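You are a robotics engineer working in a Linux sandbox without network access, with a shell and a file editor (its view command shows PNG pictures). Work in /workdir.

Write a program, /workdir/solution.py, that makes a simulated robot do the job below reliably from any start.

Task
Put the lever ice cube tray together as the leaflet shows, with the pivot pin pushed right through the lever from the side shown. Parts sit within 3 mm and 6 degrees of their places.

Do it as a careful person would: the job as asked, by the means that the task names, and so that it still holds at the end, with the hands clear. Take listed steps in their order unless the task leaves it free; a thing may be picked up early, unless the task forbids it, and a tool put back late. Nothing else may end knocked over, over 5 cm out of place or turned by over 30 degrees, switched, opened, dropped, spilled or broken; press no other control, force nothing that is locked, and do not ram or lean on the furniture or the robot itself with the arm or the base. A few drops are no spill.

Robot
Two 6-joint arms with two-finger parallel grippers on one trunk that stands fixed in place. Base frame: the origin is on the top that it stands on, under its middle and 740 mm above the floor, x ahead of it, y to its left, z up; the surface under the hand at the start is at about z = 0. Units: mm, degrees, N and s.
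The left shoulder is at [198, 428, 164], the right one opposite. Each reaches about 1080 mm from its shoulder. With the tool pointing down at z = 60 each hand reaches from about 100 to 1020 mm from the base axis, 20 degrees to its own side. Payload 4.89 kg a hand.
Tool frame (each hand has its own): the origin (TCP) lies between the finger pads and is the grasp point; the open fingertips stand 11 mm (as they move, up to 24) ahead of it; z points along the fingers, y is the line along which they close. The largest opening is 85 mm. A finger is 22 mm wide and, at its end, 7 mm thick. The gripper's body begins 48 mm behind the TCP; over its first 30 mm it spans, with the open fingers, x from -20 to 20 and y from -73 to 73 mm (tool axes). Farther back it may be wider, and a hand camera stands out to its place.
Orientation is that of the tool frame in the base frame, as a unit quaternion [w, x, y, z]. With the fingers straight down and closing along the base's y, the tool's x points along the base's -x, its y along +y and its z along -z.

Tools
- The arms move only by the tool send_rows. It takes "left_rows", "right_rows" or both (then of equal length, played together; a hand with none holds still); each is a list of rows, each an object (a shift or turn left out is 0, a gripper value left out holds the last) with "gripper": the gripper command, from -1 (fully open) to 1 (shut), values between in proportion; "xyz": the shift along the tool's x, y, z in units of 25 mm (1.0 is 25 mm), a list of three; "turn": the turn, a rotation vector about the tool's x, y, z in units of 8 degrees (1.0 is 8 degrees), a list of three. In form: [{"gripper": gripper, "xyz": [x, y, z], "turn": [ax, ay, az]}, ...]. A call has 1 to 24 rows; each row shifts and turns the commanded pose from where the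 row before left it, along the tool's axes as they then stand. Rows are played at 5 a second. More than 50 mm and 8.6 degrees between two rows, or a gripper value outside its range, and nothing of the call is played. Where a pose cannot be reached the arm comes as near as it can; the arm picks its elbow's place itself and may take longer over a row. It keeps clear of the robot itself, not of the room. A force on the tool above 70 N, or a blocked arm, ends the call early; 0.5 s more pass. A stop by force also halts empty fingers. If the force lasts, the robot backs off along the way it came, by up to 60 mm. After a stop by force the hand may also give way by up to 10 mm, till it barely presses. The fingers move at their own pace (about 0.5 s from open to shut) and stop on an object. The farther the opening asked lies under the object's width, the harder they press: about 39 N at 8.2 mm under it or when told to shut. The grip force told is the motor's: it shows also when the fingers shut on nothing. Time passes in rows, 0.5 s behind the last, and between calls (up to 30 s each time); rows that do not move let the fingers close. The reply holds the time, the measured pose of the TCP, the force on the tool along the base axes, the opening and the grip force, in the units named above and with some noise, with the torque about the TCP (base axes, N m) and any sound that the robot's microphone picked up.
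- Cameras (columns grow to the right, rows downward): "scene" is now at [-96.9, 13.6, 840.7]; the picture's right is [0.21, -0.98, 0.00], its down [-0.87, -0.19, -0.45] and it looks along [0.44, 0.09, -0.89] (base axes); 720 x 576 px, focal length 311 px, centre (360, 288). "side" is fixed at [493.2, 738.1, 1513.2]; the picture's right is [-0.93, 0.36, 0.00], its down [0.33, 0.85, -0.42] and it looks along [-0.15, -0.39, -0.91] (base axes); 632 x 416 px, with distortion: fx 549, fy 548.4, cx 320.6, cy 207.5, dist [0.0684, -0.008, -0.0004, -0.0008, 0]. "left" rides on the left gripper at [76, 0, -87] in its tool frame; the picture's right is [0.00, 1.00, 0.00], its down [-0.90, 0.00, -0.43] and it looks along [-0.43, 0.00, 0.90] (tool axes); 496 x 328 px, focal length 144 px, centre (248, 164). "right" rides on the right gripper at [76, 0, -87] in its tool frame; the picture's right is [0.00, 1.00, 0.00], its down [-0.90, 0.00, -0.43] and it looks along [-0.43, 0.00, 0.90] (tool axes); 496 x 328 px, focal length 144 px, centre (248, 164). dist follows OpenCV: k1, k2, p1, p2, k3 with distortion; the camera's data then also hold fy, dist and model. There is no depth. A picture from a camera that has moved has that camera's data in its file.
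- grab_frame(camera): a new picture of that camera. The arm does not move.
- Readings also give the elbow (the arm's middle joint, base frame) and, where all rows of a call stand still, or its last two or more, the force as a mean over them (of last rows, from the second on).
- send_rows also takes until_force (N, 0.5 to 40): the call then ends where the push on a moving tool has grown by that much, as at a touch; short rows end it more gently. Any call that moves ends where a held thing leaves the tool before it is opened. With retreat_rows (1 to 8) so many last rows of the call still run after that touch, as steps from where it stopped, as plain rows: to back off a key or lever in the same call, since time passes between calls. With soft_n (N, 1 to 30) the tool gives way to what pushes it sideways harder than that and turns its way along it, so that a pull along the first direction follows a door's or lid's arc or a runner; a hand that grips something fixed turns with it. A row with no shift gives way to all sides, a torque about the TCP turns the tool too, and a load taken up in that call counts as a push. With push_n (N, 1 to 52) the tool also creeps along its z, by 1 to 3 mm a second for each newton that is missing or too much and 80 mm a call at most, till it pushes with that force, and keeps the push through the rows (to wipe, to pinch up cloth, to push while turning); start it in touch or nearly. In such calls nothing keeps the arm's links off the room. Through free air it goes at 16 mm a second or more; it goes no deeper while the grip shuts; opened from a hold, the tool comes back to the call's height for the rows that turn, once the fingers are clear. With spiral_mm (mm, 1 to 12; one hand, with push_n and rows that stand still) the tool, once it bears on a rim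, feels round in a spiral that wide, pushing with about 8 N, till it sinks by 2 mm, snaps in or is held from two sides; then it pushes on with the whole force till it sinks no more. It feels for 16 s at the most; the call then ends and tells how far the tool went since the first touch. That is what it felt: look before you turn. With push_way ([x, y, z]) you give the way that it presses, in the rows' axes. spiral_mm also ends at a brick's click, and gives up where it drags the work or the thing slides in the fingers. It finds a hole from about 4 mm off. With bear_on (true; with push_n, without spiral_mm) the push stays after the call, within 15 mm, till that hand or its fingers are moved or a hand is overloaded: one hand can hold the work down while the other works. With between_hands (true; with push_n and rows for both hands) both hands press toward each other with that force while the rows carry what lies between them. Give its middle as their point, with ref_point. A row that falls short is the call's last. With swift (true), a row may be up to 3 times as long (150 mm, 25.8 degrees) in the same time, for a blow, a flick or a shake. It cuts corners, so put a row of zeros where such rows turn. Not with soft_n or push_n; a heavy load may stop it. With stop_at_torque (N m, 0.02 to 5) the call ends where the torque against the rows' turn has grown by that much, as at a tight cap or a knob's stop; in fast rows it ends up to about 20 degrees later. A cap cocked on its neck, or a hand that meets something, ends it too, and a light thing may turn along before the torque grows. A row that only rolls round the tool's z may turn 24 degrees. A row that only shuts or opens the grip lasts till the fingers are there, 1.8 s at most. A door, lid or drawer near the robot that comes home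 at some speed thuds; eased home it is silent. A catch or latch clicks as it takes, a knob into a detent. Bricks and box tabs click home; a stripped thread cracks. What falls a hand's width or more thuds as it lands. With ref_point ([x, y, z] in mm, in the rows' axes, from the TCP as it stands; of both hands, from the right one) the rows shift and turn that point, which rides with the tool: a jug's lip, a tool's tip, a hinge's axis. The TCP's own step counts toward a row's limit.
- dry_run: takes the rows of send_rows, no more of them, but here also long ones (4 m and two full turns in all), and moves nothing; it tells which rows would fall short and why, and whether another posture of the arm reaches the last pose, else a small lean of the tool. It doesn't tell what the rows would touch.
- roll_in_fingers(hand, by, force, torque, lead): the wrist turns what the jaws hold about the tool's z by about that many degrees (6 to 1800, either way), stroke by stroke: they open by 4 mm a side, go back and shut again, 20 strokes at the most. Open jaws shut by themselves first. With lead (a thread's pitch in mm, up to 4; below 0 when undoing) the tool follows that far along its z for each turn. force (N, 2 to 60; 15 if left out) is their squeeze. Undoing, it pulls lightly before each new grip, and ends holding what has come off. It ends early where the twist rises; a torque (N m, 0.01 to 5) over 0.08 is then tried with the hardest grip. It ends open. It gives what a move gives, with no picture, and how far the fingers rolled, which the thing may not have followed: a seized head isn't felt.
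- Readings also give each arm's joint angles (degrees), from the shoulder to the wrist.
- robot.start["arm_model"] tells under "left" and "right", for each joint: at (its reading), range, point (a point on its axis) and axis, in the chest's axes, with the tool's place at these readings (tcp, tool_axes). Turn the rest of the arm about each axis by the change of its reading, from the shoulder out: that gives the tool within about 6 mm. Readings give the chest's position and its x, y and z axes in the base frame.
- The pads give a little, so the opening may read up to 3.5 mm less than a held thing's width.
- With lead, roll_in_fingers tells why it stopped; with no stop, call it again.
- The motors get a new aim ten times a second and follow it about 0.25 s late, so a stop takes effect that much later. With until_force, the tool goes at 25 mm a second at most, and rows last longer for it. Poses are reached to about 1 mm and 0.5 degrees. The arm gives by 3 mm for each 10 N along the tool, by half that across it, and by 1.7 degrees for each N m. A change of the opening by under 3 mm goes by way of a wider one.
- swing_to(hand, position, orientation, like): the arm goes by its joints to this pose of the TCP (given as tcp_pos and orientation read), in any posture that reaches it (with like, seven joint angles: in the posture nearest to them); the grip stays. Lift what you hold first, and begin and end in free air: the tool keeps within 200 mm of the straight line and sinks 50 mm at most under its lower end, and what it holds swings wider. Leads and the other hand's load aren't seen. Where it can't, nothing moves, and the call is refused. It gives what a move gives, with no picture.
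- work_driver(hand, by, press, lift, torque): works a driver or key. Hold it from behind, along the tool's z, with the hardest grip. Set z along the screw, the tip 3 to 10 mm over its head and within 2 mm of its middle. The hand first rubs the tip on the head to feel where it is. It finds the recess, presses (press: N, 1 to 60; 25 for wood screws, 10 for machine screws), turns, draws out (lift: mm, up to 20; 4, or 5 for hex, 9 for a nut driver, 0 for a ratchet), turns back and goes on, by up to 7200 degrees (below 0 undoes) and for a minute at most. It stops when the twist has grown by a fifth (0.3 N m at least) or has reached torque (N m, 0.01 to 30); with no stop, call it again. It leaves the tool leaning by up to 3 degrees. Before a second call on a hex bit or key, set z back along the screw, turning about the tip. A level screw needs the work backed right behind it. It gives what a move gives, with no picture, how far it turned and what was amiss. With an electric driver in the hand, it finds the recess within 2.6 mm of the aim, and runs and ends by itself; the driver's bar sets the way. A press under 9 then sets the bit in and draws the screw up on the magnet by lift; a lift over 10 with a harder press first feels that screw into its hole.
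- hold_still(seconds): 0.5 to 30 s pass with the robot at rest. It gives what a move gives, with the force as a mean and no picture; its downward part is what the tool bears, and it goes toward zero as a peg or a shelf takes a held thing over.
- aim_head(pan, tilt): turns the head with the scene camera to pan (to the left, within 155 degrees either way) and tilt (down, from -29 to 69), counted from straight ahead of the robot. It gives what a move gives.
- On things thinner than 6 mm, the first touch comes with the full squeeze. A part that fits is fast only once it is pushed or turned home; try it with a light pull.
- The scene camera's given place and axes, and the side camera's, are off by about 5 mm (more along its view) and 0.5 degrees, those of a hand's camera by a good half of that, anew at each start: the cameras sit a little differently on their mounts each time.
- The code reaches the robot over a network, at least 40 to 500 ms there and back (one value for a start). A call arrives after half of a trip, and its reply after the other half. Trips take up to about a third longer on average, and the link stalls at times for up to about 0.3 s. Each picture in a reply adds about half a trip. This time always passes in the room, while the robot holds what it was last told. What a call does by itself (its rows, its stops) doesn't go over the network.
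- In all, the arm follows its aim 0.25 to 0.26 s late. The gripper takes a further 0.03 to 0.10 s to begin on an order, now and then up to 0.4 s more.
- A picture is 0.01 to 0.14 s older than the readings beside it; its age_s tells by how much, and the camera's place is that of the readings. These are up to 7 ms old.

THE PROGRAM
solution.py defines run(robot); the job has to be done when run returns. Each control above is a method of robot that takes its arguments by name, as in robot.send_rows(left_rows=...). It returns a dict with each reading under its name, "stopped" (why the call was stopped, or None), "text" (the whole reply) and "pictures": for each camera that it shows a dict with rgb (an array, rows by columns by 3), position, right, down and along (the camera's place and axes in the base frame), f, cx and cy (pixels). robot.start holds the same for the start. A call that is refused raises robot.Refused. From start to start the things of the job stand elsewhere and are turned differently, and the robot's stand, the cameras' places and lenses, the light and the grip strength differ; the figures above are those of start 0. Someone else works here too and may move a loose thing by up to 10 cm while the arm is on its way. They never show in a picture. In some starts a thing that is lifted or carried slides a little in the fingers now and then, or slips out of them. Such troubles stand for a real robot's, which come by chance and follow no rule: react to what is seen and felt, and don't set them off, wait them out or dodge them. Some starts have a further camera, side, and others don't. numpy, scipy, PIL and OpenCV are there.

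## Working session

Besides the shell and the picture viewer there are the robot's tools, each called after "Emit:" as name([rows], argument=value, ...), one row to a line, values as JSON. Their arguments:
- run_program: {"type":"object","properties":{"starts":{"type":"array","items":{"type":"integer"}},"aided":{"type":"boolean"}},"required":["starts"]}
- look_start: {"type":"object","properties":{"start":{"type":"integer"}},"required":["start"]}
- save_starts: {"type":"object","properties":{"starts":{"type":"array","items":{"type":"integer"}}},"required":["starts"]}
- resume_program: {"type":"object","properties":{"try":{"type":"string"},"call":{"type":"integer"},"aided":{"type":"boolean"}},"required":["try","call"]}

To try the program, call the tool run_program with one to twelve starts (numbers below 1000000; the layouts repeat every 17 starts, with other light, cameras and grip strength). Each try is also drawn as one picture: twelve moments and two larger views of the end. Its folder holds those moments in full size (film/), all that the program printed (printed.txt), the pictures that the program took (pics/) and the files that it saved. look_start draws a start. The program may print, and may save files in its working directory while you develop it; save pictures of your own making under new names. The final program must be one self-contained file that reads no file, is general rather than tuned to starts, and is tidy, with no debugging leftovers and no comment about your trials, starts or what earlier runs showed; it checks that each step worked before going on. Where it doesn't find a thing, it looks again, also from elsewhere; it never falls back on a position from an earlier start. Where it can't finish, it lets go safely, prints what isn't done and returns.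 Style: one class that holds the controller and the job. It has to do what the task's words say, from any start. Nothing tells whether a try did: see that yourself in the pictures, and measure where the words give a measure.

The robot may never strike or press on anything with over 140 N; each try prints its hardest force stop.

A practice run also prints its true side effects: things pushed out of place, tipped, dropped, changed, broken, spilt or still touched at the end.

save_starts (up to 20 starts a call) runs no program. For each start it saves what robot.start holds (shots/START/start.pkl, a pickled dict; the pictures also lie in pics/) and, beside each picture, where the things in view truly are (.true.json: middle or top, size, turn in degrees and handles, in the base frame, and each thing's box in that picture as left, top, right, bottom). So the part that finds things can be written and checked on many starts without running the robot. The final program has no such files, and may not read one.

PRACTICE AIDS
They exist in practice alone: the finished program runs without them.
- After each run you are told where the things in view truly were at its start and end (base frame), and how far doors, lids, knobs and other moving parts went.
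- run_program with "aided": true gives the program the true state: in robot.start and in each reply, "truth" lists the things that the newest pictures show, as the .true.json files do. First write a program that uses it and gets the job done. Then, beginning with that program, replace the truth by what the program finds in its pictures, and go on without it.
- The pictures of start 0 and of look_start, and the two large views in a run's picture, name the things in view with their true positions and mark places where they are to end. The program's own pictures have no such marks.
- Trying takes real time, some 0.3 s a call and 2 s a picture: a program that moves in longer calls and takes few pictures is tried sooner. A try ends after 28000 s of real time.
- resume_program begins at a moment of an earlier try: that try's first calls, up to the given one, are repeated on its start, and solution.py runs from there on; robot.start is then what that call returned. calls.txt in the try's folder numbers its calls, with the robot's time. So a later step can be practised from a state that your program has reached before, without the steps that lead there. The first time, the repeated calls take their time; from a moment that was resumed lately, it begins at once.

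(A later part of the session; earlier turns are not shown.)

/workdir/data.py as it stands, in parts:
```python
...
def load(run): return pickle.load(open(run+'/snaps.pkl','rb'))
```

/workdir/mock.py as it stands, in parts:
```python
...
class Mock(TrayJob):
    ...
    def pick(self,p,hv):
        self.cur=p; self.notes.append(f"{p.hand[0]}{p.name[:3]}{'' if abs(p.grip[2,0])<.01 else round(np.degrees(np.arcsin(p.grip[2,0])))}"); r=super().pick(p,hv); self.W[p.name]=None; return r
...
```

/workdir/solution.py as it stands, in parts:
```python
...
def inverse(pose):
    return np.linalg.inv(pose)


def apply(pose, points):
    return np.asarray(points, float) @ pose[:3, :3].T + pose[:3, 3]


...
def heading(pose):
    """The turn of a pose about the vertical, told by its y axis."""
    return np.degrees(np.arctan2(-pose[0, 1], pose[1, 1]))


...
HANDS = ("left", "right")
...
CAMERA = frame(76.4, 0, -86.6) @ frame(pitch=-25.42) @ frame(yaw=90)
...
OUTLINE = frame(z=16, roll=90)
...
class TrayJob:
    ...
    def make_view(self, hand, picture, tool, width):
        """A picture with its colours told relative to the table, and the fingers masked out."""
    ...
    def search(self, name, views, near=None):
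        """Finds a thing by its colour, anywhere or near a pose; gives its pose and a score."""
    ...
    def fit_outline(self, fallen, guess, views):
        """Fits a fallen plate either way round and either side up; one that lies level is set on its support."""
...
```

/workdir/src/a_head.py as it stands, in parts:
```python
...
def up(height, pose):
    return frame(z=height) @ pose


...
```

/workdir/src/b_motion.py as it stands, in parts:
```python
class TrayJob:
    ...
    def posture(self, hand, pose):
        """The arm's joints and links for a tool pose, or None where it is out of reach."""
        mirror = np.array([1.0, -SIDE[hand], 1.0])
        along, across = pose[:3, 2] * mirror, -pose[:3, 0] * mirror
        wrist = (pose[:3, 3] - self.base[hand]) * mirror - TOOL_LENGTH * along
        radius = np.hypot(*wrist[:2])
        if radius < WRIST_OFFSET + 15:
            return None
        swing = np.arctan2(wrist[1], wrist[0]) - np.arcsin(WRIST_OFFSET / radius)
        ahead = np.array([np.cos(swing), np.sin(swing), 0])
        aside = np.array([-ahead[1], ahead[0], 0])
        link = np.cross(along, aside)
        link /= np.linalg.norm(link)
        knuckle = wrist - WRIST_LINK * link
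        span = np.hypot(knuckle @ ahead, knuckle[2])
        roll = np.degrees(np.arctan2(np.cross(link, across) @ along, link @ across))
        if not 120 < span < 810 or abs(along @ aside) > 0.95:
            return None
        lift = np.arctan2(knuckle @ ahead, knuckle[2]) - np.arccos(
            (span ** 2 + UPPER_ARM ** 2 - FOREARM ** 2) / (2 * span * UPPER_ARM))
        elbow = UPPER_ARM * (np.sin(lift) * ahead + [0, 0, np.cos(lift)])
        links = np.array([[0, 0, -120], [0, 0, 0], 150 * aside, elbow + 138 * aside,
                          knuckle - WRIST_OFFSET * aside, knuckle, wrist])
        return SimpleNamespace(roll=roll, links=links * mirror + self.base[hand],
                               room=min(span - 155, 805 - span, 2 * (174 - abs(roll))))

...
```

```bash
cd /workdir && cat src/d_job.py
```

```text
    # ------------------------------------------------------------------ finding things

    def note(self, name, pose):
        """Keeps a thing's pose, end for end as before; a stand and its plate go together."""
        if name in self.known and name in ("pan", *STANDS.values()):
            if abs(wrap(heading(pose) - heading(self.known[name]))) > 90:
                pose = pose @ frame(yaw=180)
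        self.known[name] = pose
        for part, perch in self.perch.items():
            if name == STANDS[part]:
                self.known[part] = pose @ perch
            elif name == part:
                self.known[STANDS[part]] = pose @ inverse(perch)

    def seek(self, names, hands=HANDS):
        """Searches the table from above, from ever more places; gives the things that didn't show."""
        views, scores = [], {}
        for spots in OVERVIEWS:
            for hand in hands:
                self.park(OTHER[hand])
                for x, y, yaw in spots:
                    spot = frame(x, SIDE[hand] * y, 330, -SIDE[hand] * yaw) @ DOWN
                    if self.go(hand, spot, None if self.load[hand] else 85):
                        views.append(self.look(hand))
            for name in names:
                pose, scores[name] = self.search(name, views)
                if scores[name] > 0.6 * FOUND[name]:
                    self.note(name, pose)
            if all(scores[name] > FOUND[name] for name in names):
                break
        return [name for name in names if scores[name] <= 0.6 * FOUND[name]]

    def require(self, names, hands=HANDS):
        for name in self.seek(names, hands):
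            raise RuntimeError(f"the {name} is nowhere to be seen")

    def places(self, name):
        """Supposes, each time it is asked, the next place where a part may be."""
        stand = STANDS.get(name)
        while True:
            if name == "divider":
                offset = (inverse(self.known[stand]) @ self.known["pan"])[0, 3]
                for slot in sorted(STAND_SLOTS, key=lambda x: abs(x - offset)):
                    self.perch[name] = frame(slot, 0, STAND_FLOOR, 90)
                    self.note(stand, self.known[stand])
                    yield
                self.contents[stand].clear()
            else:
                yield
            if stand:
                fallen = "fallen " + name
                self.known[name] = self.known[stand] @ RESTING[fallen] @ inverse(OUTLINE)
                yield
                if not self.seek([fallen]):
                    self.known[name] = self.known.pop(fallen) @ inverse(OUTLINE)
                    yield
                self.known.pop(fallen, None)
            self.require([stand or name])

    def viewpoint(self, hand, name, turn, higher=0, outward=0):
        """The tool pose that puts the camera over a thing, with both of its ends in view."""
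        x0, x1, _, _, _, top = EXTENT[name]
        half = (x1 - x0) / 2
        place = apply(self.known[name], [x0 + half, 0, top + max(150, 1.65 * half) + higher])
        offset = place[:2] - self.base[hand][:2]
        place[:2] += outward * offset / np.linalg.norm(offset)
        ahead = 0.4 * half if turn % 180 == 0 else 0
        return frame(*place, heading(self.known[name]) + turn) @ DOWN @ frame(ahead) @ frame(*-CAMERA[:3, 3])

    def inspect(self, hand, name, yaw):
        """Takes a close picture of a thing, with the hand turned as nearly to yaw as it can be."""
        turns = sorted((0, 90, 180, 270), key=lambda turn: abs(wrap(heading(self.known[name]) + turn - yaw)))
        loaded = self.load[hand]
        for higher, outward in ((0, 0), (50, 0), (50, 60), (120, 0), (120, 120)):
            for turn in turns:
                if loaded and not self.holds(hand):
                    return None
                if self.go(hand, self.viewpoint(hand, name, turn, higher, outward), None if loaded else 85):
                    return self.look(hand)
        return None

    def recognise(self, name, view):
        """Finds a thing in a close picture, at or near the place where it was; None if it isn't there."""
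        anchor = STANDS.get(name, name)
        rough, score = self.search(anchor, [view], self.known[anchor])
        if score > 0.7 * FOUND[anchor]:
            if anchor != name and gap(rough, self.known[anchor])[0] > 30:
                self.note(anchor, rough)
        elif name in ("rail", "lever", "pin"):
            return None
        guesses, limits = [self.known[name]], {}
        if name == "pin":
            guesses = [rough @ frame(-8, yaw=yaw) @ frame(8) for yaw in range(0, 360, 30)]
            limits = {"shift": 5, "aside": 5, "turn": 17}
        elif name == "rail":
            guesses = [rough, up(-rough[2, 3], rough)]
        elif name == "lever":
            guesses, limits = [rough, rough @ frame(yaw=180)], {"shift": 14}
        elif name == "spine":
            guesses, limits = [guesses[0], guesses[0] @ frame(yaw=180)], {"shift": 18}
        elif name == "divider":
            limits = {"shift": 9, "aside": 18}
        elif score > 0.4:
            guesses.append(rough)
        pose, share = self.align(name, guesses, [view], **limits)
        if view.hand not in self.calibrated:
            share = self.fit(name, pose, [view], (4, 4, 6, 0, 0, 3))[1]
        return pose if share > FITTED[name] else None

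    def locate(self, hand, name, yaw):
        """Measures where a thing is now. False if it isn't near its last place, None if there is no view."""
        if self.has_fallen(name):
            return self.locate_fallen(hand, name)
        for _ in range(3):
            before = self.known[name]
            view = self.inspect(hand, name, yaw)
            if view is None:
                return None
            pose = self.recognise(name, view)
            if pose is not None:
                self.note(name, pose)
            if np.linalg.norm((self.known[name] - before)[:2, 3]) < 20:
                return pose is not None
        return False

    def has_fallen(self, name):
        return self.known[name][2, 2] < 0.8

    def locate_fallen(self, hand, name):
        """Measures a fallen plate from several sides, since it may rest aslant on something."""
        fallen, guess = "fallen " + name, self.known[name] @ OUTLINE
        guess = frame(*guess[:2, 3], 0, heading(guess)) @ RESTING[fallen]
        for _ in range(3):
            self.known[fallen] = guess
            view = self.inspect(hand, fallen, heading(self.tool(hand)))
            before = self.known.pop(fallen)
            if view is None:
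                return None
            guess, score = self.search(fallen, [view], before)
            if score < 0.7 * FOUND[fallen]:
                return False
            if gap(guess, before)[0] < 25:
                break
        views, middle = [view], self.tool(hand)
        for x, y in ((0, 60), (0, -60), (45, 0)):
            if self.go(hand, middle @ frame(x, y)):
                views.append(self.look(hand))
        pose, share = self.fit_outline(fallen, guess, views)
        if share > FITTED[fallen]:
            self.known[name] = pose @ inverse(OUTLINE)
        return share > FITTED[fallen]

    def fit_outline(self, fallen, guess, views):
        """Fits a fallen plate either way round and either side up; one that lies level is set on its support."""
        flips = (0, 180) if fallen == "fallen spine" else (0,)
        starts = [up(z, guess) @ frame(yaw=yaw, pitch=flip, roll=tilt)
                  for yaw, flip, tilt, z in product((0, 180), flips, (0, 25, -25), (-7, 6))]
        fits = sorted((self.fit(fallen, start, views, (6, 6, 8, 15, 8, 5), 6.0) for start in starts),
                      key=lambda found: -found[1])
        pose, share = self.fit(fallen, fits[0][0], views, (6, 6, 8, 15, 8, 5), 3.0)
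        for support in (0, EXTENT[STANDS[fallen.split()[1]]][5]):
            if abs(pose[2, 2]) > 0.997 and abs(pose[2, 3] - support - 2) < 4:
                level = frame(*pose[:2, 3], support + 1.3, heading(pose), 0 if pose[2, 2] > 0 else 180)
                pose = self.fit(fallen, level, views, reach=2.0)[0]
        return pose, share

    def locate_pan(self, hand, yaw):
        loaded = self.load[hand]
        for _ in range(3):
            if self.locate(hand, "pan", yaw) or loaded and not self.holds(hand):
                return
            self.require(["pan"], [hand])
        raise RuntimeError("the pan can't be measured")

    def use(self, hand):
        """Gives the work area to one hand; at first its camera's mount is measured on the pan."""
        self.park(OTHER[hand])
        for _ in range(3):
            if hand in self.calibrated:
                return
            self.locate_pan(hand, heading(self.tool(hand)))
            views = [self.look(hand)]
            now = round(wrap(heading(self.tool(hand)) - heading(self.known["pan"])) / 90) * 90
            for turn, higher in ((90, 0), (180, 0), (-90, 0), (0, 70)):
                if any(self.go(hand, self.viewpoint(hand, "pan", now + turn, higher + extra), 85) for extra in (0, 50)):
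                    views.append(self.look(hand))
            pose, share = self.fit("pan", self.known["pan"], views, (6, 6, 0, 0, 0, 4), 7.0, calibrate=True)
            if share > 0.7:
                self.note("pan", pose)
                self.calibrated.add(hand)
            else:
                self.mount[hand] = CAMERA
        if hand not in self.calibrated:
            raise RuntimeError(f"the {hand} hand's camera can't be measured")

    # ------------------------------------------------------------------ picking and placing

    def holds(self, hand):
        load = self.load[hand]
        if load and self.width(hand) < max(1.2, load.width - 6):
            self.load[hand] = None
        return self.load[hand] is not None

    def in_tray(self, pose):
        place = (inverse(self.known["pan"]) @ pose)[:3, 3]
        return abs(place[0]) < 125 and abs(place[1]) < 45

    def grips(self, name, handling, pose):
        """Yields the tool poses that may hold a part, in its frame, each with its awkwardness."""
        back = frame(z=-self.tip_reach(handling.width))
        if pose[2, 2] < 0.8:
            side = np.sign(pose[2, 1])
            for slant, flip in product((45, 38, 52, 30, 110, 125), (0, 180)):
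                corner = frame(handling.places[0], -1.3 * side, handling.tips, 90 * side, slant)
                yield corner @ frame(11 if slant < 90 else -11, yaw=flip) @ DOWN @ back, 8 * abs(slant - 45)
            return
        for lean, place, flip in product((0, 10, -10, 20, -20, 30, -30, 40, -40), handling.places, (0, 180)):
            tips = max(handling.tips, 1.0 - pose[2, 3]) + 11 * abs(np.sin(np.radians(lean)))
            cost = 15 * abs(lean) + 4 * abs(abs(place) - abs(handling.places[0]))
            yield frame(place, 0, tips, 0, lean) @ frame(yaw=flip) @ DOWN @ back, cost

    def plans(self, hand, name, handling, seat, pose=None):
        """Yields the ways in which a hand can take a part to a seat in the tray's frame, the handiest first."""
        pose, pan, options = self.known[name] if pose is None else pose, self.known["pan"], []
        final = self.in_tray(pan @ seat)
        if pose[2, 2] < 0.8:
            handling = FALLEN[name]
            if final and abs(pose[2, 1]) < 0.9999:
                return
        seats = [seat, seat @ frame(yaw=180)] if final and name in ("divider", "rail") else [seat]
        for (grip, cost), seat in product(self.grips(name, handling, pose), seats):
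            stations = pose @ grip, pan @ seat @ grip, self.tool(hand)
            arms = [self.posture(hand, at) for at in stations]
            overhangs = final and name == "pin" and grip[0, 2] < -0.1
            if not overhangs and all(arm and arm.room > 8 and at[2, 2] < -0.48 for arm, at in zip(arms[:2], stations)):
                rolls = [arm.roll if arm else 0 for arm in arms]
                cost += 0.5 * abs(rolls[1] - rolls[0]) + 0.2 * abs(rolls[2] - rolls[0])
                options.append(SimpleNamespace(hand=hand, name=name, grip=grip, seat=seat, origin=pose, cost=cost,
                                               **handling._asdict()))
        under = (STANDS.get(name), "rail rest", "pan" if self.in_tray(pose) else None)
        dead_ends = 0
        for needed, plan in product((2.5, -6), sorted(options, key=lambda option: option.cost)):
            grasp, seated = pose @ plan.grip, pan @ plan.seat @ plan.grip
            openings = [plan.width + play for play in (24, 14, 8) if needed < min(
                self.clearance(hand, [grasp, up(30, grasp)], plan.width + play, None, (name,), under))]
            if not openings or next(self.clearance(hand, [seated], plan.width + 8, None, (name,),
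                                                   ("pan",) if final else ())) < 4:
                continue
            lifted = up(plan.lift, grasp)
            carry = next(self.clear_routes(hand, lifted, self.over_seat(plan), plan.width, plan), None)
            if carry:
                plan.opening, plan.legs = openings[0], ([grasp], [lifted], carry, [seated])
                yield plan
            else:
                dead_ends += 1
                if dead_ends == 4:
                    return

    def over_seat(self, plan, offset=np.eye(4)):
        """The tool pose that holds a part over its seat, clear of the tray."""
        return up(self.tray_height + 20 - plan.seat[2, 3], self.known["pan"] @ plan.seat @ offset @ plan.grip)

    def take(self, name, handling, seat):
        """Finds a part and lifts it; gives the plan for it, or None if it wasn't found or held."""
        first = {hand: next(self.plans(hand, name, handling, seat), None) for hand in HANDS}

        def effort(hand):
            distance = sum(np.linalg.norm(self.known[name][:2, 3] - at[:2])
                           for at in (self.base[hand], 0.5 * (self.tool(hand)[:3, 3] + self.base[hand])))
            return distance / 2 + (first[hand].cost if first[hand] else 600)

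        hands = sorted(HANDS, key=effort)
        for hand in hands:
            self.use(hand)
            yaw = heading(self.known[name] @ first[hand].grip if first[hand] else self.tool(hand))
            found = self.in_tray(self.known[name]) or self.locate(hand, name, yaw)
            if found is False:
                next(self.leads[name])
                return None
            plan = found and self.reach_for(self.plans(hand, name, handling, seat))
            if plan:
                return plan if self.pick(plan) else None
        if name in STANDS and not self.has_fallen(name):
            if name == "spine":
                self.known["pan"] = self.known["pan"] @ frame(yaw=180)
            self.require([STANDS[name]])
        elif not any(self.lay_aside(hand, name, handling, seat) for hand in hands):
            next(self.leads[name])
        return None

    def reach_for(self, plans):
        """Brings the open hand over a part by the first plan that the arm can follow, and gives that plan."""
        for plan in islice(plans, 14):
            grasp = plan.origin @ plan.grip
            top = max(apply(plan.origin, lattice(EXTENT[plan.name], 999))[:, 2].max(),
                      self.tray_height * self.in_tray(plan.origin))
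            for height in (40, 80):
                hover = up(top + height - grasp[2, 3], grasp)
                if self.go(plan.hand, hover, plan.opening, plan.legs):
                    self.settle(plan.hand, hover)
                    return plan
        return None

    def free_spots(self, name, handling, seat):
        """Yields clear places on the table from which a hand could take a part to its seat, the nearest first."""
        now = self.known[name]
        rest = frame(z=1.3, roll=90 * np.sign(now[2, 1])) if self.has_fallen(name) else np.eye(4)
        yaw = np.degrees(np.arctan2(now[1, 0], now[0, 0]))
        places = [(x, y, turn) for x, y, _ in lattice((180, 540, -480, 480, 0, 0), 60) for turn in range(-135, 181, 45)]
        places.sort(key=lambda place: np.linalg.norm(place[:2] - now[:2, 3]) + abs(place[2]))
        solids = self.obstacles((name,))
        for x, y, turn in places:
            spot = frame(x, y, 0, yaw + turn) @ rest
            points = apply(spot, lattice(EXTENT[name], 20))
            if all(box_distance(apply(to_box, points), box).min() > 35 for _, to_box, box in solids):
                if any(next(self.plans(hand, name, handling, seat, spot), None) for hand in HANDS):
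                    yield spot

    def lay_aside(self, hand, name, handling, seat):
        """Moves a part that can't go straight to its seat to a better place on the table."""
        self.use(hand)
        if self.in_tray(self.known[name]) or self.locate(hand, name, heading(self.tool(hand))):
            for spot in islice(self.free_spots(name, handling, seat), 8):
                plan = self.reach_for(self.plans(hand, name, handling, inverse(self.known["pan"]) @ spot))
                if plan:
                    if self.pick(plan):
                        self.known[name] = plan.origin = spot
                        self.put_back(plan)
                    return True
        return False

    def pick(self, plan):
        """Goes down on a part, shuts the fingers and lifts it; tells whether it is held."""
        hand, grasp, hover = plan.hand, plan.origin @ plan.grip, self.tool(plan.hand)
        self.shift(hand, up(-3 * self.has_fallen(plan.name), grasp), 5, until_force=8)
        if (self.tool(hand) - grasp)[2, 3] < 4 + 6 * self.has_fallen(plan.name):
            self.set_opening(hand, 0)
            error = (inverse(grasp) @ self.tool(hand))[:3, 3]
            plan.grip = plan.grip @ frame(error[0], 0, error[2])
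            self.load[hand] = plan
            if self.holds(hand) and self.width(hand) < plan.width + 2.5:
                self.rise(hand, plan.lift)
                if self.holds(hand):
                    return True
            self.load[hand] = None
            self.set_opening(hand, plan.opening)
        self.shift(hand, up(max(0, (hover - self.tool(hand))[2, 3]), self.tool(hand)))
        return False

    def slide(self, hand, distances):
        """Moves a hand gently along the tray, through some distances from where it is."""
        start, ahead = self.tool(hand), self.known["pan"][:3, 0]
        for distance in distances:
            self.shift(hand, frame(*distance * ahead) @ start, 1.5, until_force=8)

    def release(self, plan):
        self.set_opening(plan.hand, plan.width + 8)
        self.load[plan.hand] = None
        self.rise(plan.hand, self.tray_height + 40 - self.tool(plan.hand)[2, 3])

    def put_back(self, plan):
        """Sets a held part down where it was taken, or else where the hand is."""
        hand = plan.hand
        grasp = plan.origin @ plan.grip
        if any(self.go(hand, up(height, grasp)) for height in (plan.lift, plan.lift + 40)):
            self.settle(hand, up(plan.lift, grasp))
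        if self.holds(hand):
            depth = (self.tool(hand) - grasp)[2, 3] + 3
            self.shift(hand, up(-depth, self.tool(hand)), 4, until_force=6)
            self.release(plan)

    def approach(self, plan, offset):
        """Measures the pan and brings the held part over its seat."""
        hand = plan.hand
        self.locate_pan(hand, heading(self.over_seat(plan)))
        seated = self.known["pan"] @ plan.seat @ plan.grip
        return self.holds(hand) and self.go(hand, self.over_seat(plan, offset), then=[[seated]])

    def lower_in(self, plan):
        """Lowers the held part into its seat; where it stands proud, tries a little to one side."""
        hand = plan.hand
        for attempt, (along, across) in enumerate(LEVER_NUDGES if plan.name == "lever" else NUDGES):
            if not self.approach(plan, frame(along, across)):
                return False
            aim = self.known["pan"] @ plan.seat @ frame(along, across) @ plan.grip
            self.shift(hand, up(plan.entry + 18, aim), 10)
            self.settle(hand, up(plan.entry + 18, aim))
            self.shift(hand, up(-5, aim), 4, until_force=8)
            proud = (self.tool(hand) - aim)[2, 3]
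            if not self.holds(hand):
                return True
            if -3.5 < proud < (plan.proud if attempt < 2 else 14.5):
                if plan.name == "lever":
                    self.rise(hand, 1)
                    self.slide(hand, (5.5, 4.3))
                return True
            self.rise(hand, (self.over_seat(plan) - self.tool(hand))[2, 3])
        return False

    def pivot_place(self, hand):
        pose, _ = self.align("pan", [self.known["pan"]], [self.look(hand)], aside=12, turn=5)
        return apply(pose, [PIVOT_X, 0, 0])

    def push_in(self, plan):
        """Pushes the held pin through the lever. A pin that misses shoves the light tray along."""
        hand = plan.hand
        for across, height in PIN_NUDGES:
            if not self.approach(plan, frame(-32, across)):
                return False

            def at(depth):
                return self.known["pan"] @ plan.seat @ frame(depth, across, height) @ plan.grip

            if not self.shift(hand, at(-32), 5, until_force=6):
                self.settle(hand, at(-32))
                before = self.pivot_place(hand)
                if not any(self.shift(hand, at(depth), 2, until_force=6)
                           or np.linalg.norm(self.pivot_place(hand) - before) > 2.2 for depth in (-16, -7)):
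                    self.shift(hand, at(1.5), 2, until_force=6)
                    return True
                self.shift(hand, at(-34), 4)
            self.rise(hand, 40)
        return False

    def feel(self, hand, spot):
        """Presses the shut fingers on a spot; gives how far above it they stop."""
        turns = sorted((0, 180), key=lambda turn: abs(wrap(heading(spot) + turn - heading(self.tool(hand)))))
        for lean, turn in product((0, 15, -15, 30, -30), turns):
            target = spot @ frame(0, 0, 11 * abs(np.sin(np.radians(lean))), turn, lean) @ DOWN
            target = target @ frame(z=-self.tip_reach(0))
            hover = up(self.tray_height + 12 - spot[2, 3], target)
            if self.go(hand, hover, 0, [[target]]):
                self.settle(hand, hover)
                self.shift(hand, up(-7, target), 4, until_force=5)
                height = (self.tool(hand) - target)[2, 3]
                self.rise(hand, (hover - self.tool(hand))[2, 3])
                return height
        return 0.0

    def offset_in_tray(self, hand, name, seat):
        """Looks at a part in the tray; gives its pose relative to its seat, or None if it isn't there."""
        self.known[name] = self.known["pan"] @ seat
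        view = self.inspect(hand, name, heading(self.tool(hand)))
        if view is None:
            return np.eye(4)
        pan, share = self.align("pan", [self.known["pan"]], [view])
        if share > FITTED["pan"]:
            self.known["pan"] = pan
        pose, share = self.align(name, [self.known["pan"] @ seat], [view], 9, 12 if name == "pin" else 4)
        if share < 0.8 * FITTED[name]:
            return None
        self.known[name] = pose
        return inverse(self.known["pan"] @ seat) @ pose

    def seated(self, plan):
        """Checks a part that was let go, by touch and by sight; if it is amiss, notes where it lies."""
        hand, name, seat = plan.hand, plan.name, plan.seat
        if name == "pin":
            return self.pin_home(plan)

        def touch():
            return [self.feel(hand, self.known["pan"] @ seat @ frame(*spot)) for spot in TOUCHES[name]]

        heights = touch()
        if name == "spine" and heights[0] < -4 and heights[1] > 20:
            self.known["pan"] = self.known["pan"] @ frame(yaw=180)
            heights = touch()
        if min(heights) < -4 and self.offset_in_tray(hand, name, seat) is not None:
            heights = touch()
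        if min(heights) < -4:
            self.known[name] = plan.origin
            return False
        self.known[name] = up(np.mean(heights), self.known["pan"] @ seat)
        return max(heights) < 2.2

    def pin_home(self, plan):
        """Looks at the pin's knob and pushes it on with the shut fingers while it stands off."""
        hand = plan.hand
        for _ in range(3):
            offset = self.offset_in_tray(hand, "pin", plan.seat)
            if offset is None:
                self.known["pin"] = plan.origin
                return False
            if offset[0, 3] > -1.8:
                return True
            behind, home = (self.known["pan"] @ plan.seat @ frame(depth, 0, 2) @ plan.grip
                            for depth in (offset[0, 3] - 17, -9.5))
            if self.go(hand, up(35, behind), 0) and not self.shift(hand, behind, 4, until_force=5):
                self.shift(hand, home, 2, until_force=6)
                self.shift(hand, behind, 4)
            self.rise(hand, 35)
        return False

    def install(self, name, seat, handling=None):
        """Takes a part and puts it in its seat, anew until it is found to sit there."""
        next(self.leads[name])
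        for _ in range(16):
            plan = self.take(name, handling or HANDLING[name], seat)
            if plan is None:
                continue
            if self.push_in(plan) if name == "pin" else self.lower_in(plan):
                self.contents["pan"].add(ABOVE_RIM[name])
                self.tray_height = max(self.tray_height, ABOVE_RIM[name][5])
                self.release(plan)
                if self.seated(plan):
                    del self.known[name]
                    return
            elif self.holds(plan.hand):
                self.put_back(plan)
        raise RuntimeError(f"the {name} doesn't go into its place")

    # ------------------------------------------------------------------ the job

    def survey(self):
        for hand in HANDS:
            self.rise(hand, max(0, 340 - self.tool(hand)[2, 3]))
        self.require(["leaflet", "pan", "spine stand", "divider stand", "rail", "lever", "pin"])
        self.known["rail rest"] = up(-self.known["rail"][2, 3], self.known["rail"])

    def fit_spine(self):
        """The post goes to that end of the pan where a hand has the most room for the pin."""
        def room(pan):
            poses = [pan @ frame(PIVOT_X, -39, 75, yaw) @ DOWN for yaw in (90, -90)]
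            rooms = [list(self.clearance(hand, poses, 25, skip=("pan", "spine", "rail", "lever", "pin")))
                     for hand in HANDS]
            return np.clip(rooms, 0, 60).sum() + 0.1 * apply(pan, [PIVOT_X, 0, 0]) @ [1, -1, 0]

        self.known["pan"] = max(self.known["pan"], self.known["pan"] @ frame(yaw=180), key=room)
        self.install("spine", frame(z=FLOOR))
        del self.perch["spine"]

    def fit_dividers(self):
        for slot in SLOTS:
            self.install("divider", frame(slot, 0, FLOOR, -90), BESIDE_POST if slot == SLOTS[-1] else None)
        del self.perch["divider"]

    def fit_rail(self):
        self.install("rail", frame(z=36))

    def fit_lever(self):
        self.install("lever", LEVER_SEAT)

    def fit_pin(self):
        """Once the pin is home, a light pull on the lever draws it snug in its holes."""
        self.install("pin", frame(PIVOT_X + 0.5, -7, 50.5, 90))
        self.known["lever"] = self.known["pan"] @ LEVER_SEAT
        plan = self.take("lever", HANDLING["lever"]._replace(lift=0), LEVER_SEAT)
        if plan:
            self.slide(plan.hand, (-3.5,))
            self.release(plan)

    def withdraw(self):
        for hand in HANDS:
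            try:
                if self.holds(hand):
                    self.put_back(self.load[hand])
                self.park(hand)
            except (RuntimeError, self.robot.Refused) as trouble:
                print(trouble)

    def run(self):
        steps = {"survey": self.survey, "spine": self.fit_spine, "dividers": self.fit_dividers,
                 "link rail": self.fit_rail, "lever": self.fit_lever, "pivot pin": self.fit_pin}
        try:
            for name in list(steps):
                steps[name]()
                del steps[name]
            print("The tray is assembled.")
        except (RuntimeError, self.robot.Refused) as trouble:
            print(f"Not done: {', '.join(steps)} ({trouble}).")
        self.withdraw()
```

```bash
cd /workdir && cat src/z_debug.py src/z_final.py build.sh mock.py t_s3.py show.py calls.py
```

```text
def run(robot):
    import pickle, sys, functools, traceback, time
    np.set_printoptions(precision=1, suppress=True, linewidth=200)
    NAMES = {'ice cube pan': 'pan', 'slotted spine': 'spine', 'link rail': 'rail', 'pivot pin': 'pin'}
    job = TrayJob(robot)
    snaps, log, stack, last = [], [], [], {'truth': None}
    out = sys.stdout
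    sys.stdout = open('log.txt', 'w')

    def true_pose(t):
        n = NAMES.get(t['name'], t['name']); x, y, _ = t['centre']; T = frame(x, y, t['foot_top_z'][0], t['yaw'])
        if n == 'divider': T = T @ frame(yaw=90)
        if n == 'pin': T = T @ frame(yaw=90) @ frame(-4)
        if n == 'leaflet': T = T @ frame(yaw=90) @ frame(-96) @ frame(yaw=180, pitch=65)
        return n, T

    def versus(name, P):
        C = [(true_pose(t)[1], t) for t in last['truth'] or [] if true_pose(t)[0] == name]
        if not C or P is None: return ''
        T, t = min(C, key=lambda c: np.linalg.norm((c[0] - P)[:2, 3])); d = inverse(T) @ P
        return f"err {d[:3, 3]} {wrap(heading(P) - heading(T), 360 if name in ('spine', 'lever', 'pin') else 180):.1f} tilt {t['tilt']}"

    def say(*a): print(f"{job.state['t']:4.0f}", ' ' * len(stack), *a, flush=True)

    def wrapper(name, report):
        inner = getattr(job, name)

        def outer(*a, **k):
            stack.append(name)
            try: r = inner(*a, **k)
            finally: stack.pop()
            text = report(r, *a, **k)
            if text: say(name, text)
            return r
        setattr(job, name, outer)

    plain = job.call

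    def call(control, **k):
        r = plain(control, **k)
        if r.get('truth') is not None and control == 'grab_frame': last['truth'] = r['truth']
        log.append(dict(control=control, args=k, tag='/'.join(stack), reply={a: b for a, b in r.items() if a != 'pictures'}))
        if control == 'grab_frame':
            h = k['camera']; L = job.load[h]
            snaps.append(dict(tag='/'.join(stack), hand=h, pic=r['pictures'][h], tool=job.tool(h), width=job.width(h), t=job.state['t'],
                              truth=r.get('truth'), mount=job.mount[h], known=dict(job.known), load=L and (L.name, L.grip)))
            if L and r.get('truth'):
                E = job.tool(h) @ inverse(L.grip); x = EXTENT[L.name]
                c = apply(E, [(x[0] + x[1]) / 2, 0, x[5] / 2])
                C = [t for t in r['truth'] if true_pose(t)[0] == L.name]
                if C:
                    t = min(C, key=lambda t: np.linalg.norm(t['centre'] - c)); d = (t['centre'] - c) @ E[:3, :3]
                    if np.abs(d).max() > 1.5: say('INHAND', L.name, d, 'tilt', t['tilt'])
        elif (r['stopped'] and 'changed' not in r['stopped']) or r.get('sound'):
            say('STOP', '/'.join(stack), r['stopped'], r.get('sound'))
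        return r
    job.call = call

    def placed(r, plan):
        text = f'{plan.name} {r}'
        return text

    def inhand(r, plan):
        s = job.state; h = plan.hand
        d = inverse(job.known['pan'] @ plan.seat @ plan.grip) @ job.tool(h)
        return f"{plan.name} {r} off {d[:3, 3]} F {np.array(s[h + '_ft_force']) @ job.tool(h)[:3, :3]} w {job.width(h)}"

    wrapper('search', lambda r, n, v, near=None: f'{n} {r[1]:.2f} {versus(n, r[0])}' if near is None or r[1] < FOUND[n] else '')
    wrapper('align', lambda r, n, *a, **k: f'{n} {r[1]:.2f} {versus(n, r[0])} #{len(snaps) - 1}')
    wrapper('fit', lambda r, n, *a, **k: f'cal {r[1]:.2f} {len(a[1])} {versus(n, r[0])}' if k.get('calibrate') else '')
    wrapper('go', lambda r, h, T, *a, **k: '' if r else f'FAIL {h} {T[:3, 3]} {heading(T):.0f}')
    wrapper('locate', lambda r, h, n, y: '' if r else f'{n} {r}')
    wrapper('seek', lambda r, n, *a: str(n))
    wrapper('pick', lambda r, p: f'{p.hand} {p.name} {r} grip {p.grip[:3, 3]} x {p.grip[:3, 0]} w {job.width(p.hand)}')
    wrapper('approach', lambda r, p, o: f'{r} {o[:2, 3]}' if not r or o[:2, 3].any() else '')
    wrapper('lower_in', inhand); wrapper('push_in', inhand)
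    wrapper('pivot_place', lambda r, h: str(r))
    wrapper('feel', lambda r, *a: f'{r:.1f}')
    wrapper('offset_in_tray', lambda r, h, n, s: f'{n} {None if r is None else (r[:2, 3], round(heading(r), 1))}')
    wrapper('seated', placed); wrapper('put_back', placed)
    wrapper('lay_aside', lambda r, h, n, *a: f'{h} {n} {r} {job.known[n][:3, 3]}')
    wrapper('locate_fallen', lambda r, h, n: f'{n} {r} {job.known[n][:3, 3]} x {job.known[n][:3, 0] * 10} z {job.known[n][:3, 2] * 10} ' + str([(t['centre'], t['yaw'], t['tilt']) for t in last['truth'] or [] if true_pose(t)[0] == n and t['tilt'] > 10]))
    wrapper('fit_outline', lambda r, *a: f'{r[1]:.2f} #{len(snaps) - 1}')
    for n in ('inspect', 'park', 'use', 'release', 'take', 'settle'): wrapper(n, lambda *a, **k: '')
    try:
        job.run()
    except Exception:
        print(traceback.format_exc())
    finally:
        r = robot.grab_frame(camera='scene')
        T = {true_pose(t)[0]: t for t in r.get('truth') or []}
        if 'pan' in T:
            P = job.known['pan']; c = np.array(T['pan']['centre'])
            say('END', [(n, ((t['centre'] - c) @ P[:3, :3]).round(1).tolist(), round(wrap(t['yaw'] - T['pan']['yaw'], 180)), t['tilt']) for n, t in T.items() if n in ('spine', 'rail', 'lever', 'pin')])
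        say('cpu', time.process_time())
        pickle.dump(snaps, open('snaps.pkl', 'wb')); pickle.dump(log, open('log.pkl', 'wb'))
        sys.stdout.close(); sys.stdout = out
        print([l for l in open('log.txt') if l.startswith(('The tray', 'Not done', 'Traceback'))])


def run(robot):
    TrayJob(robot).run()
#!/bin/sh
cd /workdir; ( cat src/a_head.py; echo; echo; cat src/b_motion.py src/c_vision.py; echo; cat src/d_job.py src/z_$1.py ) | cat -s > /tmp/sol.py
python - <<'P'
import re
s=open('/tmp/sol.py').read()
s=re.sub(r'\n\n(def |class |# The robot\.)',r'\n\n\n\1',s)
open('/workdir/solution.py','w').write(s)
P
python -m py_compile solution.py && wc -l solution.py
import sys,pickle,time,glob,json,traceback,inspect as ins
from data import *
exec(''.join(open(f'src/{n}.py').read() for n in('a_head','b_motion','c_vision','d_job')))
np.set_printoptions(precision=1,suppress=True,linewidth=190)
class Robot:
    class Refused(Exception): pass
    def dry_run(self,**k): return {'text':''}
class Mock(TrayJob):
    def call(self,control,**k):
        if control!='send_rows': return {}
        fn=[f.function for f in ins.stack(0)]
        for h in HANDS:
            rows=k.get(h+'_rows')
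            if not rows: continue
            T=self.tool(h)
            for r in rows:
                step=np.array(list(np.array(r.get('xyz',[0,0,0]))*25)+list(np.array(r.get('turn',[0,0,0]))*8))
                assert np.linalg.norm(step[:3])<=50 and np.linalg.norm(step[3:])<=8.6,(fn[:5],step)
                T=T@nudge(step); self.state['t']+=.2
                if 'gripper' in r:
                    w=42.5*(1-r['gripper'])
                    if 'pick' in fn and w==0: w=self.cur.width
                    self.state[h+'_width']=w
            self.state['t']+=.8
            if 'until_force' in k and 'feel' in fn: T=up(7,T)
            if 'until_force' in k and 'lower_in' in fn: T=up(3,T)
            x,y,z,w=Rotation.from_matrix(T[:3,:3]).as_quat()
            self.state[h+'_tcp_pos']=T[:3,3]; self.state[h+'_orientation']=[w,x,y,z]
        return {'stopped':None}
    def pick(self,p,hv):
        self.cur=p; self.notes.append(f"{p.hand[0]}{p.name[:3]}{'' if abs(p.grip[2,0])<.01 else round(np.degrees(np.arcsin(p.grip[2,0])))}"); r=super().pick(p,hv); self.W[p.name]=None; return r
    def look(self,h): return SimpleNamespace(hand=h)
    def search(self,n,v,near=None): return (self.W[n] if self.W.get(n) is not None else self.known[n]),.9
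    def align(self,n,g,v,*a,**k): return (self.W[n] if self.W.get(n) is not None and n!='divider' and n!='pan' else g[0]),.9
    def fit(self,n,p,*a,**k): return p,.9
    def go(self,h,T,*a,**k):
        r=super().go(h,T,*a,**k)
        if not r: self.fails.append(ins.stack(0)[1].function[:4])
        return r
def world(run):
    T={}
    for s in load(run)[:10]:
        for n,L in truths(s).items(): T.setdefault(n,L[0])
    return T
if __name__=='__main__':
  from collections import Counter
  seen=set()
  for run in RUNS:
    n=int(run.split('start')[1])%17
    if n in seen or (len(sys.argv)>1 and str(n) not in sys.argv[1:]): continue
    seen.add(n); r=Robot(); r.start=pickle.load(open(f'shots/{n}/start.pkl','rb'))
    j=Mock(r); j.W=world(run); j.notes=[]; j.fails=[]; t=time.time()
    try: j.run()
    except Exception: traceback.print_exc()
    print(n,f"sim {j.state['t']:.0f} cpu {time.time()-t:.0f}",' '.join(j.notes),dict(Counter(j.fails)),flush=True)
import pickle,glob,numpy as np,cv2
from solution import *
np.set_printoptions(precision=2,suppress=True,linewidth=200)
j=TrayJob.__new__(TrayJob); j.mount={h:CAMERA for h in HANDS}; j.known={}; j.tray_height=38; j.calibrated=set(); j.perch={}
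S=pickle.load(open('runs/014_start3/snaps.pkl','rb'))
V=[j.make_view(s['hand'],s['pic'],s['tool'],s['width']) for s in S[:15]]
for n in PATCHES:
    for vs in (V[:4],V[:2]):
        p,sc=j.search(n,vs); print(n,round(sc,2),None if p is None else (p[:3,3],round(heading(p))))
print(j.search('pan',[V[14]]))
cv2.imwrite('v/a.png',np.vstack([np.hstack([V[i].colour[c]*255 for c in ('table','grey','wood')]) for i in (1,14)]))
for run,idx in (('014_start5',(4,7)),('014_start1',(12,15)),('014_start0',(4,))):
    S=pickle.load(open(f'runs/{run}/snaps.pkl','rb'))
    for i in idx:
        s=S[i]; v=j.make_view(s['hand'],s['pic'],s['tool'],s['width']); 
        p,sh=j.align('pan',[s['known']['pan']],[v]); print(run,sh,j.fit('pan',p,[v],(4,4,6,0,0,3))[1], j.fit('pan',p@frame(30,20),[v],(4,4,6,0,0,3))[1])
import sys,pickle,cv2,numpy as np
from mont import mont
S=pickle.load(open(sys.argv[1]+'/snaps.pkl','rb'))
idx=[int(a) for a in sys.argv[3:]] or range(len(S))
ims=[]
for i in idx:
    s=S[i]; im=s['pic']['rgb'][...,::-1].copy()
    cv2.putText(im,f"{i} {s['hand'][0]} {s['tag']}",(4,14),0,.5,(0,255,255)); ims.append(im)
cv2.imwrite('v/a.png',mont(ims,int(sys.argv[2])))
print(len(S))
import pickle,sys,numpy as np
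np.set_printoptions(precision=1,suppress=True,linewidth=200)
L=pickle.load(open(f'runs/{sys.argv[1]}/log.pkl','rb'))
t0,t1=float(sys.argv[2]),float(sys.argv[3])
for i,c in enumerate(L):
    r=c['reply']
    if 't' in r and t0<=r['t']<=t1:
        a=c['args']; h='left' if 'left_rows' in a or a.get('camera')=='left' or a.get('hand')=='left' else 'right'
        n=len(a.get(h+'_rows',[]))
        print(i,f"{r['t']:.1f}",c['tag'].split('/')[-2:],c['control'][:4],h[0],n,np.array(r[h+'_tcp_pos']),'F',np.array(r[h+'_ft_force']),'w',r[h+'_width'],(r['stopped'] or '')[:70])
```

```bash
cd /workdir && python - <<'P'
s=open('mock.py').read()
s=s.replace("def pick(self,p,hv):","def pick(self,p):").replace("r=super().pick(p,hv)","r=super().pick(p)")
s=s.replace("if 'until_force' in k and 'lower_in' in fn: T=up(3,T)","if 'until_force' in k and 'lower_in' in fn and 'slide' not in fn: T=up(3,T)")
open('mock.py','w').write(s)
P
time python mock.py 0 3 4 10 11; cat data.py; ls runs | tail -15
```

```text
The tray is assembled.
0 sim 475 cpu 10 rspi ldiv ldiv ldiv ldiv ldiv ldiv rrai rlev-10 rpin rlev {}
The tray is assembled.
4 sim 472 cpu 11 rspi ldiv ldiv ldiv ldiv ldiv ldiv rrai rlev rpin rlev {'reac': 1}
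The tray is assembled.
3 sim 479 cpu 15 rspi ldiv ldiv ldiv ldiv ldiv ldiv rrai rlev20 rpin rlev {'insp': 1}
The tray is assembled.
10 sim 497 cpu 38 rspi ldiv ldiv ldiv ldiv ldiv ldiv rrai rlev rpin llev {'<gen': 2, 'feel': 3, 'insp': 1}
import pickle,glob,numpy as np,cv2,sys
exec(open('src/a_head.py').read())
NAMES={'ice cube pan':'pan','slotted spine':'spine','link rail':'rail','pivot pin':'pin'}
def true_pose(t):
    n=NAMES.get(t['name'],t['name']); x,y,_=t['centre']; T=frame(x,y,t['foot_top_z'][0],t['yaw'])
    if n=='divider': T=T@frame(yaw=90)
    if n=='pin': T=T@frame(yaw=90)@frame(-4); T[2,3]=t['centre'][2]-7.5 if t['centre'][2]>10 else 0
    if n=='leaflet': T=T@frame(yaw=90)@frame(-96)@frame(yaw=180,pitch=65)
    return n,T
def truths(s):
    D={}
    for t in s['truth']:
        n,T=true_pose(t); D.setdefault(n,[]).append(T)
    return D
RUNS=sorted(glob.glob('runs/01[23]_*'))
def load(run): return pickle.load(open(run+'/snaps.pkl','rb'))
014_start3
014_start5
014_start6
015_start0
015_start1
015_start10
015_start11
015_start2
015_start3
015_start4
015_start5
015_start6
015_start7
015_start8
015_start9<string>:231: RuntimeWarning: invalid value encountered in scalar divide

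real	1m14.619s
user	1m10.001s
sys	0m0.556s
```

```bash
cd /workdir && python - <<'P'
s=open('src/b_motion.py').read()
s=s.replace("""        link = np.cross(along, aside)
        link /= np.linalg.norm(link)
""","""        if abs(along @ aside) > 0.95:
            return None
        link = np.cross(along, aside)
        link /= np.linalg.norm(link)
""").replace("if not 120 < span < 810 or abs(along @ aside) > 0.95:","if not 120 < span < 810:")
open('src/b_motion.py','w').write(s)
P
./build.sh debug; cat > t_fall.py <<'P'
import pickle,glob,numpy as np,cv2,time
from solution import *
np.set_printoptions(precision=2,suppress=True,linewidth=200)
for run,idx in (('015_start10',[29,30,31,40,41,42,43,44,45]),('015_start11',[25,26,27,34,35,36,37,38,39])):
    S=pickle.load(open(f'runs/{run}/snaps.pkl','rb'))
    j=TrayJob.__new__(TrayJob); j.mount={h:CAMERA for h in HANDS}; j.known={}; j.tray_height=38; j.calibrated=set(); j.perch={}; j.contents={}
    for i in idx:
        s=S[i]; j.known=dict(s['known']); j.mount[s['hand']]=s['mount']
        v=j.make_view(s['hand'],s['pic'],s['tool'],s['width'])
        T=[(t['centre'],t['yaw'],t['tilt'],t['foot_top_z']) for t in s['truth'] if t['name']=='divider' and t['tilt']>10]
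        p,sc=j.search('fallen divider',[v],j.known['divider stand'])
        print(run,i,s['tag'],s['tool'][:3,3].round(),'truth',T,'search',round(sc,2),None if p is None else (p[:3,3],round(heading(p))))
        if p is not None and sc>.3:
            t=time.time(); q,sh=j.fit_outline('fallen divider',p,[v]); P=q@inverse(OUTLINE)
            print('     fit',round(sh,2),apply(P,[0,0,24]),'x',P[:3,0],'z',P[:3,2],round(time.time()-t,1))
P
python t_fall.py; python show.py runs/015_start10 3 29 40 41 42 43 44
```

```text
1374 solution.py
015_start10 29 take/locate/inspect [382. 366. 117.] truth [([338.0, 412.0, 26.0], -119.0, 68, [16.0, 36.0])] search 0.72 (array([335.68, 404.32,  14.  ]), 149)
     fit 0.92 [337.67 412.02  27.95] x [ 0.87 -0.49  0.01] z [0.45 0.81 0.39] 0.1
015_start10 30 take/locate/inspect [399. 404. 116.] truth [([338.0, 412.0, 26.0], -119.0, 68, [16.0, 36.0])] search 0.73 (array([335.08, 403.17,  14.  ]), 149)
     fit 0.91 [337.66 411.89  28.06] x [ 0.87 -0.48 -0.  ] z [0.45 0.8  0.39] 0.1
015_start10 31 lower_in/approach/locate/inspect [181.  72. 157.] truth [([340.0, 416.0, 18.0], -125.0, 90, [17.0, 20.0])] search 0.0 None
015_start10 40 take/locate/inspect [341. 293. 119.] truth [([339.0, 414.0, 18.0], -120.0, 90, [17.0, 20.0])] search 0.71 (array([337.49, 407.96,  14.  ]), 150)
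     fit 0.91 [339.31 415.15  18.3 ] x [ 0.87 -0.48  0.  ] z [0.48 0.87 0.  ] 0.1
015_start10 41 take/locate/inspect [362. 331. 115.] truth [([339.0, 414.0, 18.0], -120.0, 90, [17.0, 20.0])] search 0.72 (array([336.23, 406.78,  14.  ]), 151)
     fit 0.92 [339.37 414.67  18.3 ] x [ 0.88 -0.48  0.  ] z [0.48 0.88 0.  ] 0.1
015_start10 42 take/locate/inspect [381. 366. 117.] truth [([339.0, 414.0, 18.0], -120.0, 90, [17.0, 20.0])] search 0.72 (array([336.84, 407.98,  14.  ]), 151)
     fit 0.91 [339.31 414.34  19.51] x [ 0.88 -0.48 -0.  ] z [ 0.48  0.88 -0.08] 0.1
015_start10 43 take/locate/inspect [401. 404. 118.] truth [([339.0, 414.0, 18.0], -120.0, 90, [17.0, 20.0])] search 0.72 (array([336.23, 406.74,  14.  ]), 153)
     fit 0.89 [338.97 414.1   18.3 ] x [ 0.88 -0.48  0.  ] z [0.48 0.88 0.  ] 0.1
015_start10 44 take/locate/inspect [423. 441. 115.] truth [([339.0, 414.0, 18.0], -120.0, 90, [17.0, 20.0])] search 0.72 (array([335.08, 404.96,  14.  ]), 151)
     fit 0.93 [338.88 413.62  18.3 ] x [ 0.88 -0.48  0.  ] z [0.48 0.88 0.  ] 0.1
015_start10 45 take/locate/inspect [443. 476. 117.] truth [([339.0, 414.0, 18.0], -120.0, 90, [17.0, 20.0])] search 0.72 (array([335.05, 404.96,  14.  ]), 151)
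     fit 0.92 [338.65 413.3   18.3 ] x [ 0.88 -0.48  0.  ] z [0.48 0.88 0.  ] 0.1
015_start11 25 take/locate/inspect [361. 253. 117.] truth [([418.0, 237.0, 18.0], 61.0, 90, [17.0, 20.0])] search 0.72 (array([413.99, 230.66,  14.  ]), 151)
     fit 0.95 [417.34 237.53  18.3 ] x [ 0.87 -0.49  0.  ] z [0.49 0.87 0.  ] 0.1
015_start11 26 take/locate/inspect [381. 290. 116.] truth [([418.0, 237.0, 18.0], 61.0, 90, [17.0, 20.0])] search 0.72 (array([413.36, 229.42,  14.  ]), 153)
     fit 0.95 [417.17 237.22  18.3 ] x [ 0.87 -0.49  0.  ] z [0.49 0.87 0.  ] 0.1
015_start11 27 lower_in/approach/locate/inspect [ 267. -101.  157.] truth [([419.0, 239.0, 18.0], 62.0, 90, [17.0, 20.0])] search 0.51 (array([416.98, 242.63,  14.  ]), 161)
     fit 0.71 [410.36 251.94   0.84] x [ 0.91 -0.4  -0.14] z [ 0.29  0.82 -0.49] 0.1
015_start11 34 take/locate/inspect [403.  88. 116.] truth [([419.0, 239.0, 18.0], 66.0, 90, [17.0, 20.0])] search 0.71 (array([418.74, 234.19,  14.  ]), 149)
     fit 0.84 [419.42 239.59  18.3 ] x [ 0.88 -0.48  0.  ] z [0.48 0.88 0.  ] 0.1
015_start11 35 take/locate/inspect [426. 127. 116.] truth [([419.0, 239.0, 18.0], 66.0, 90, [17.0, 20.0])] search 0.72 (array([415.75, 232.44,  14.  ]), 152)
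     fit 0.89 [419.59 239.27  18.3 ] x [ 0.88 -0.48  0.  ] z [0.48 0.88 0.  ] 0.2
015_start11 36 take/locate/inspect [444. 162. 118.] truth [([419.0, 239.0, 18.0], 66.0, 90, [17.0, 20.0])] search 0.72 (array([415.75, 231.24,  14.  ]), 151)
     fit 0.89 [419.19 238.95  18.3 ] x [ 0.88 -0.48  0.  ] z [0.48 0.88 0.  ] 0.1
015_start11 37 take/locate/inspect [465. 200. 116.] truth [([419.0, 239.0, 18.0], 66.0, 90, [17.0, 20.0])] search 0.72 (array([415.75, 231.81,  14.  ]), 153)
     fit 0.93 [419.28 238.65  19.62] x [ 0.88 -0.48 -0.02] z [ 0.48  0.87 -0.08] 0.1
015_start11 38 take/locate/inspect [484. 236. 116.] truth [([419.0, 239.0, 18.0], 66.0, 90, [17.0, 20.0])] search 0.72 (array([415.14, 230.04,  14.  ]), 155)
     fit 0.92 [418.7  238.26  18.3 ] x [ 0.88 -0.48  0.  ] z [0.48 0.88 0.  ] 0.1
015_start11 39 take/locate/inspect [505. 274. 116.] truth [([419.0, 239.0, 18.0], 66.0, 90, [17.0, 20.0])] search 0.72 (array([415.19, 230.04,  14.  ]), 153)
     fit 0.93 [418.55 237.97  18.3 ] x [ 0.88 -0.48  0.  ] z [0.48 0.88 0.  ] 0.1
51
```

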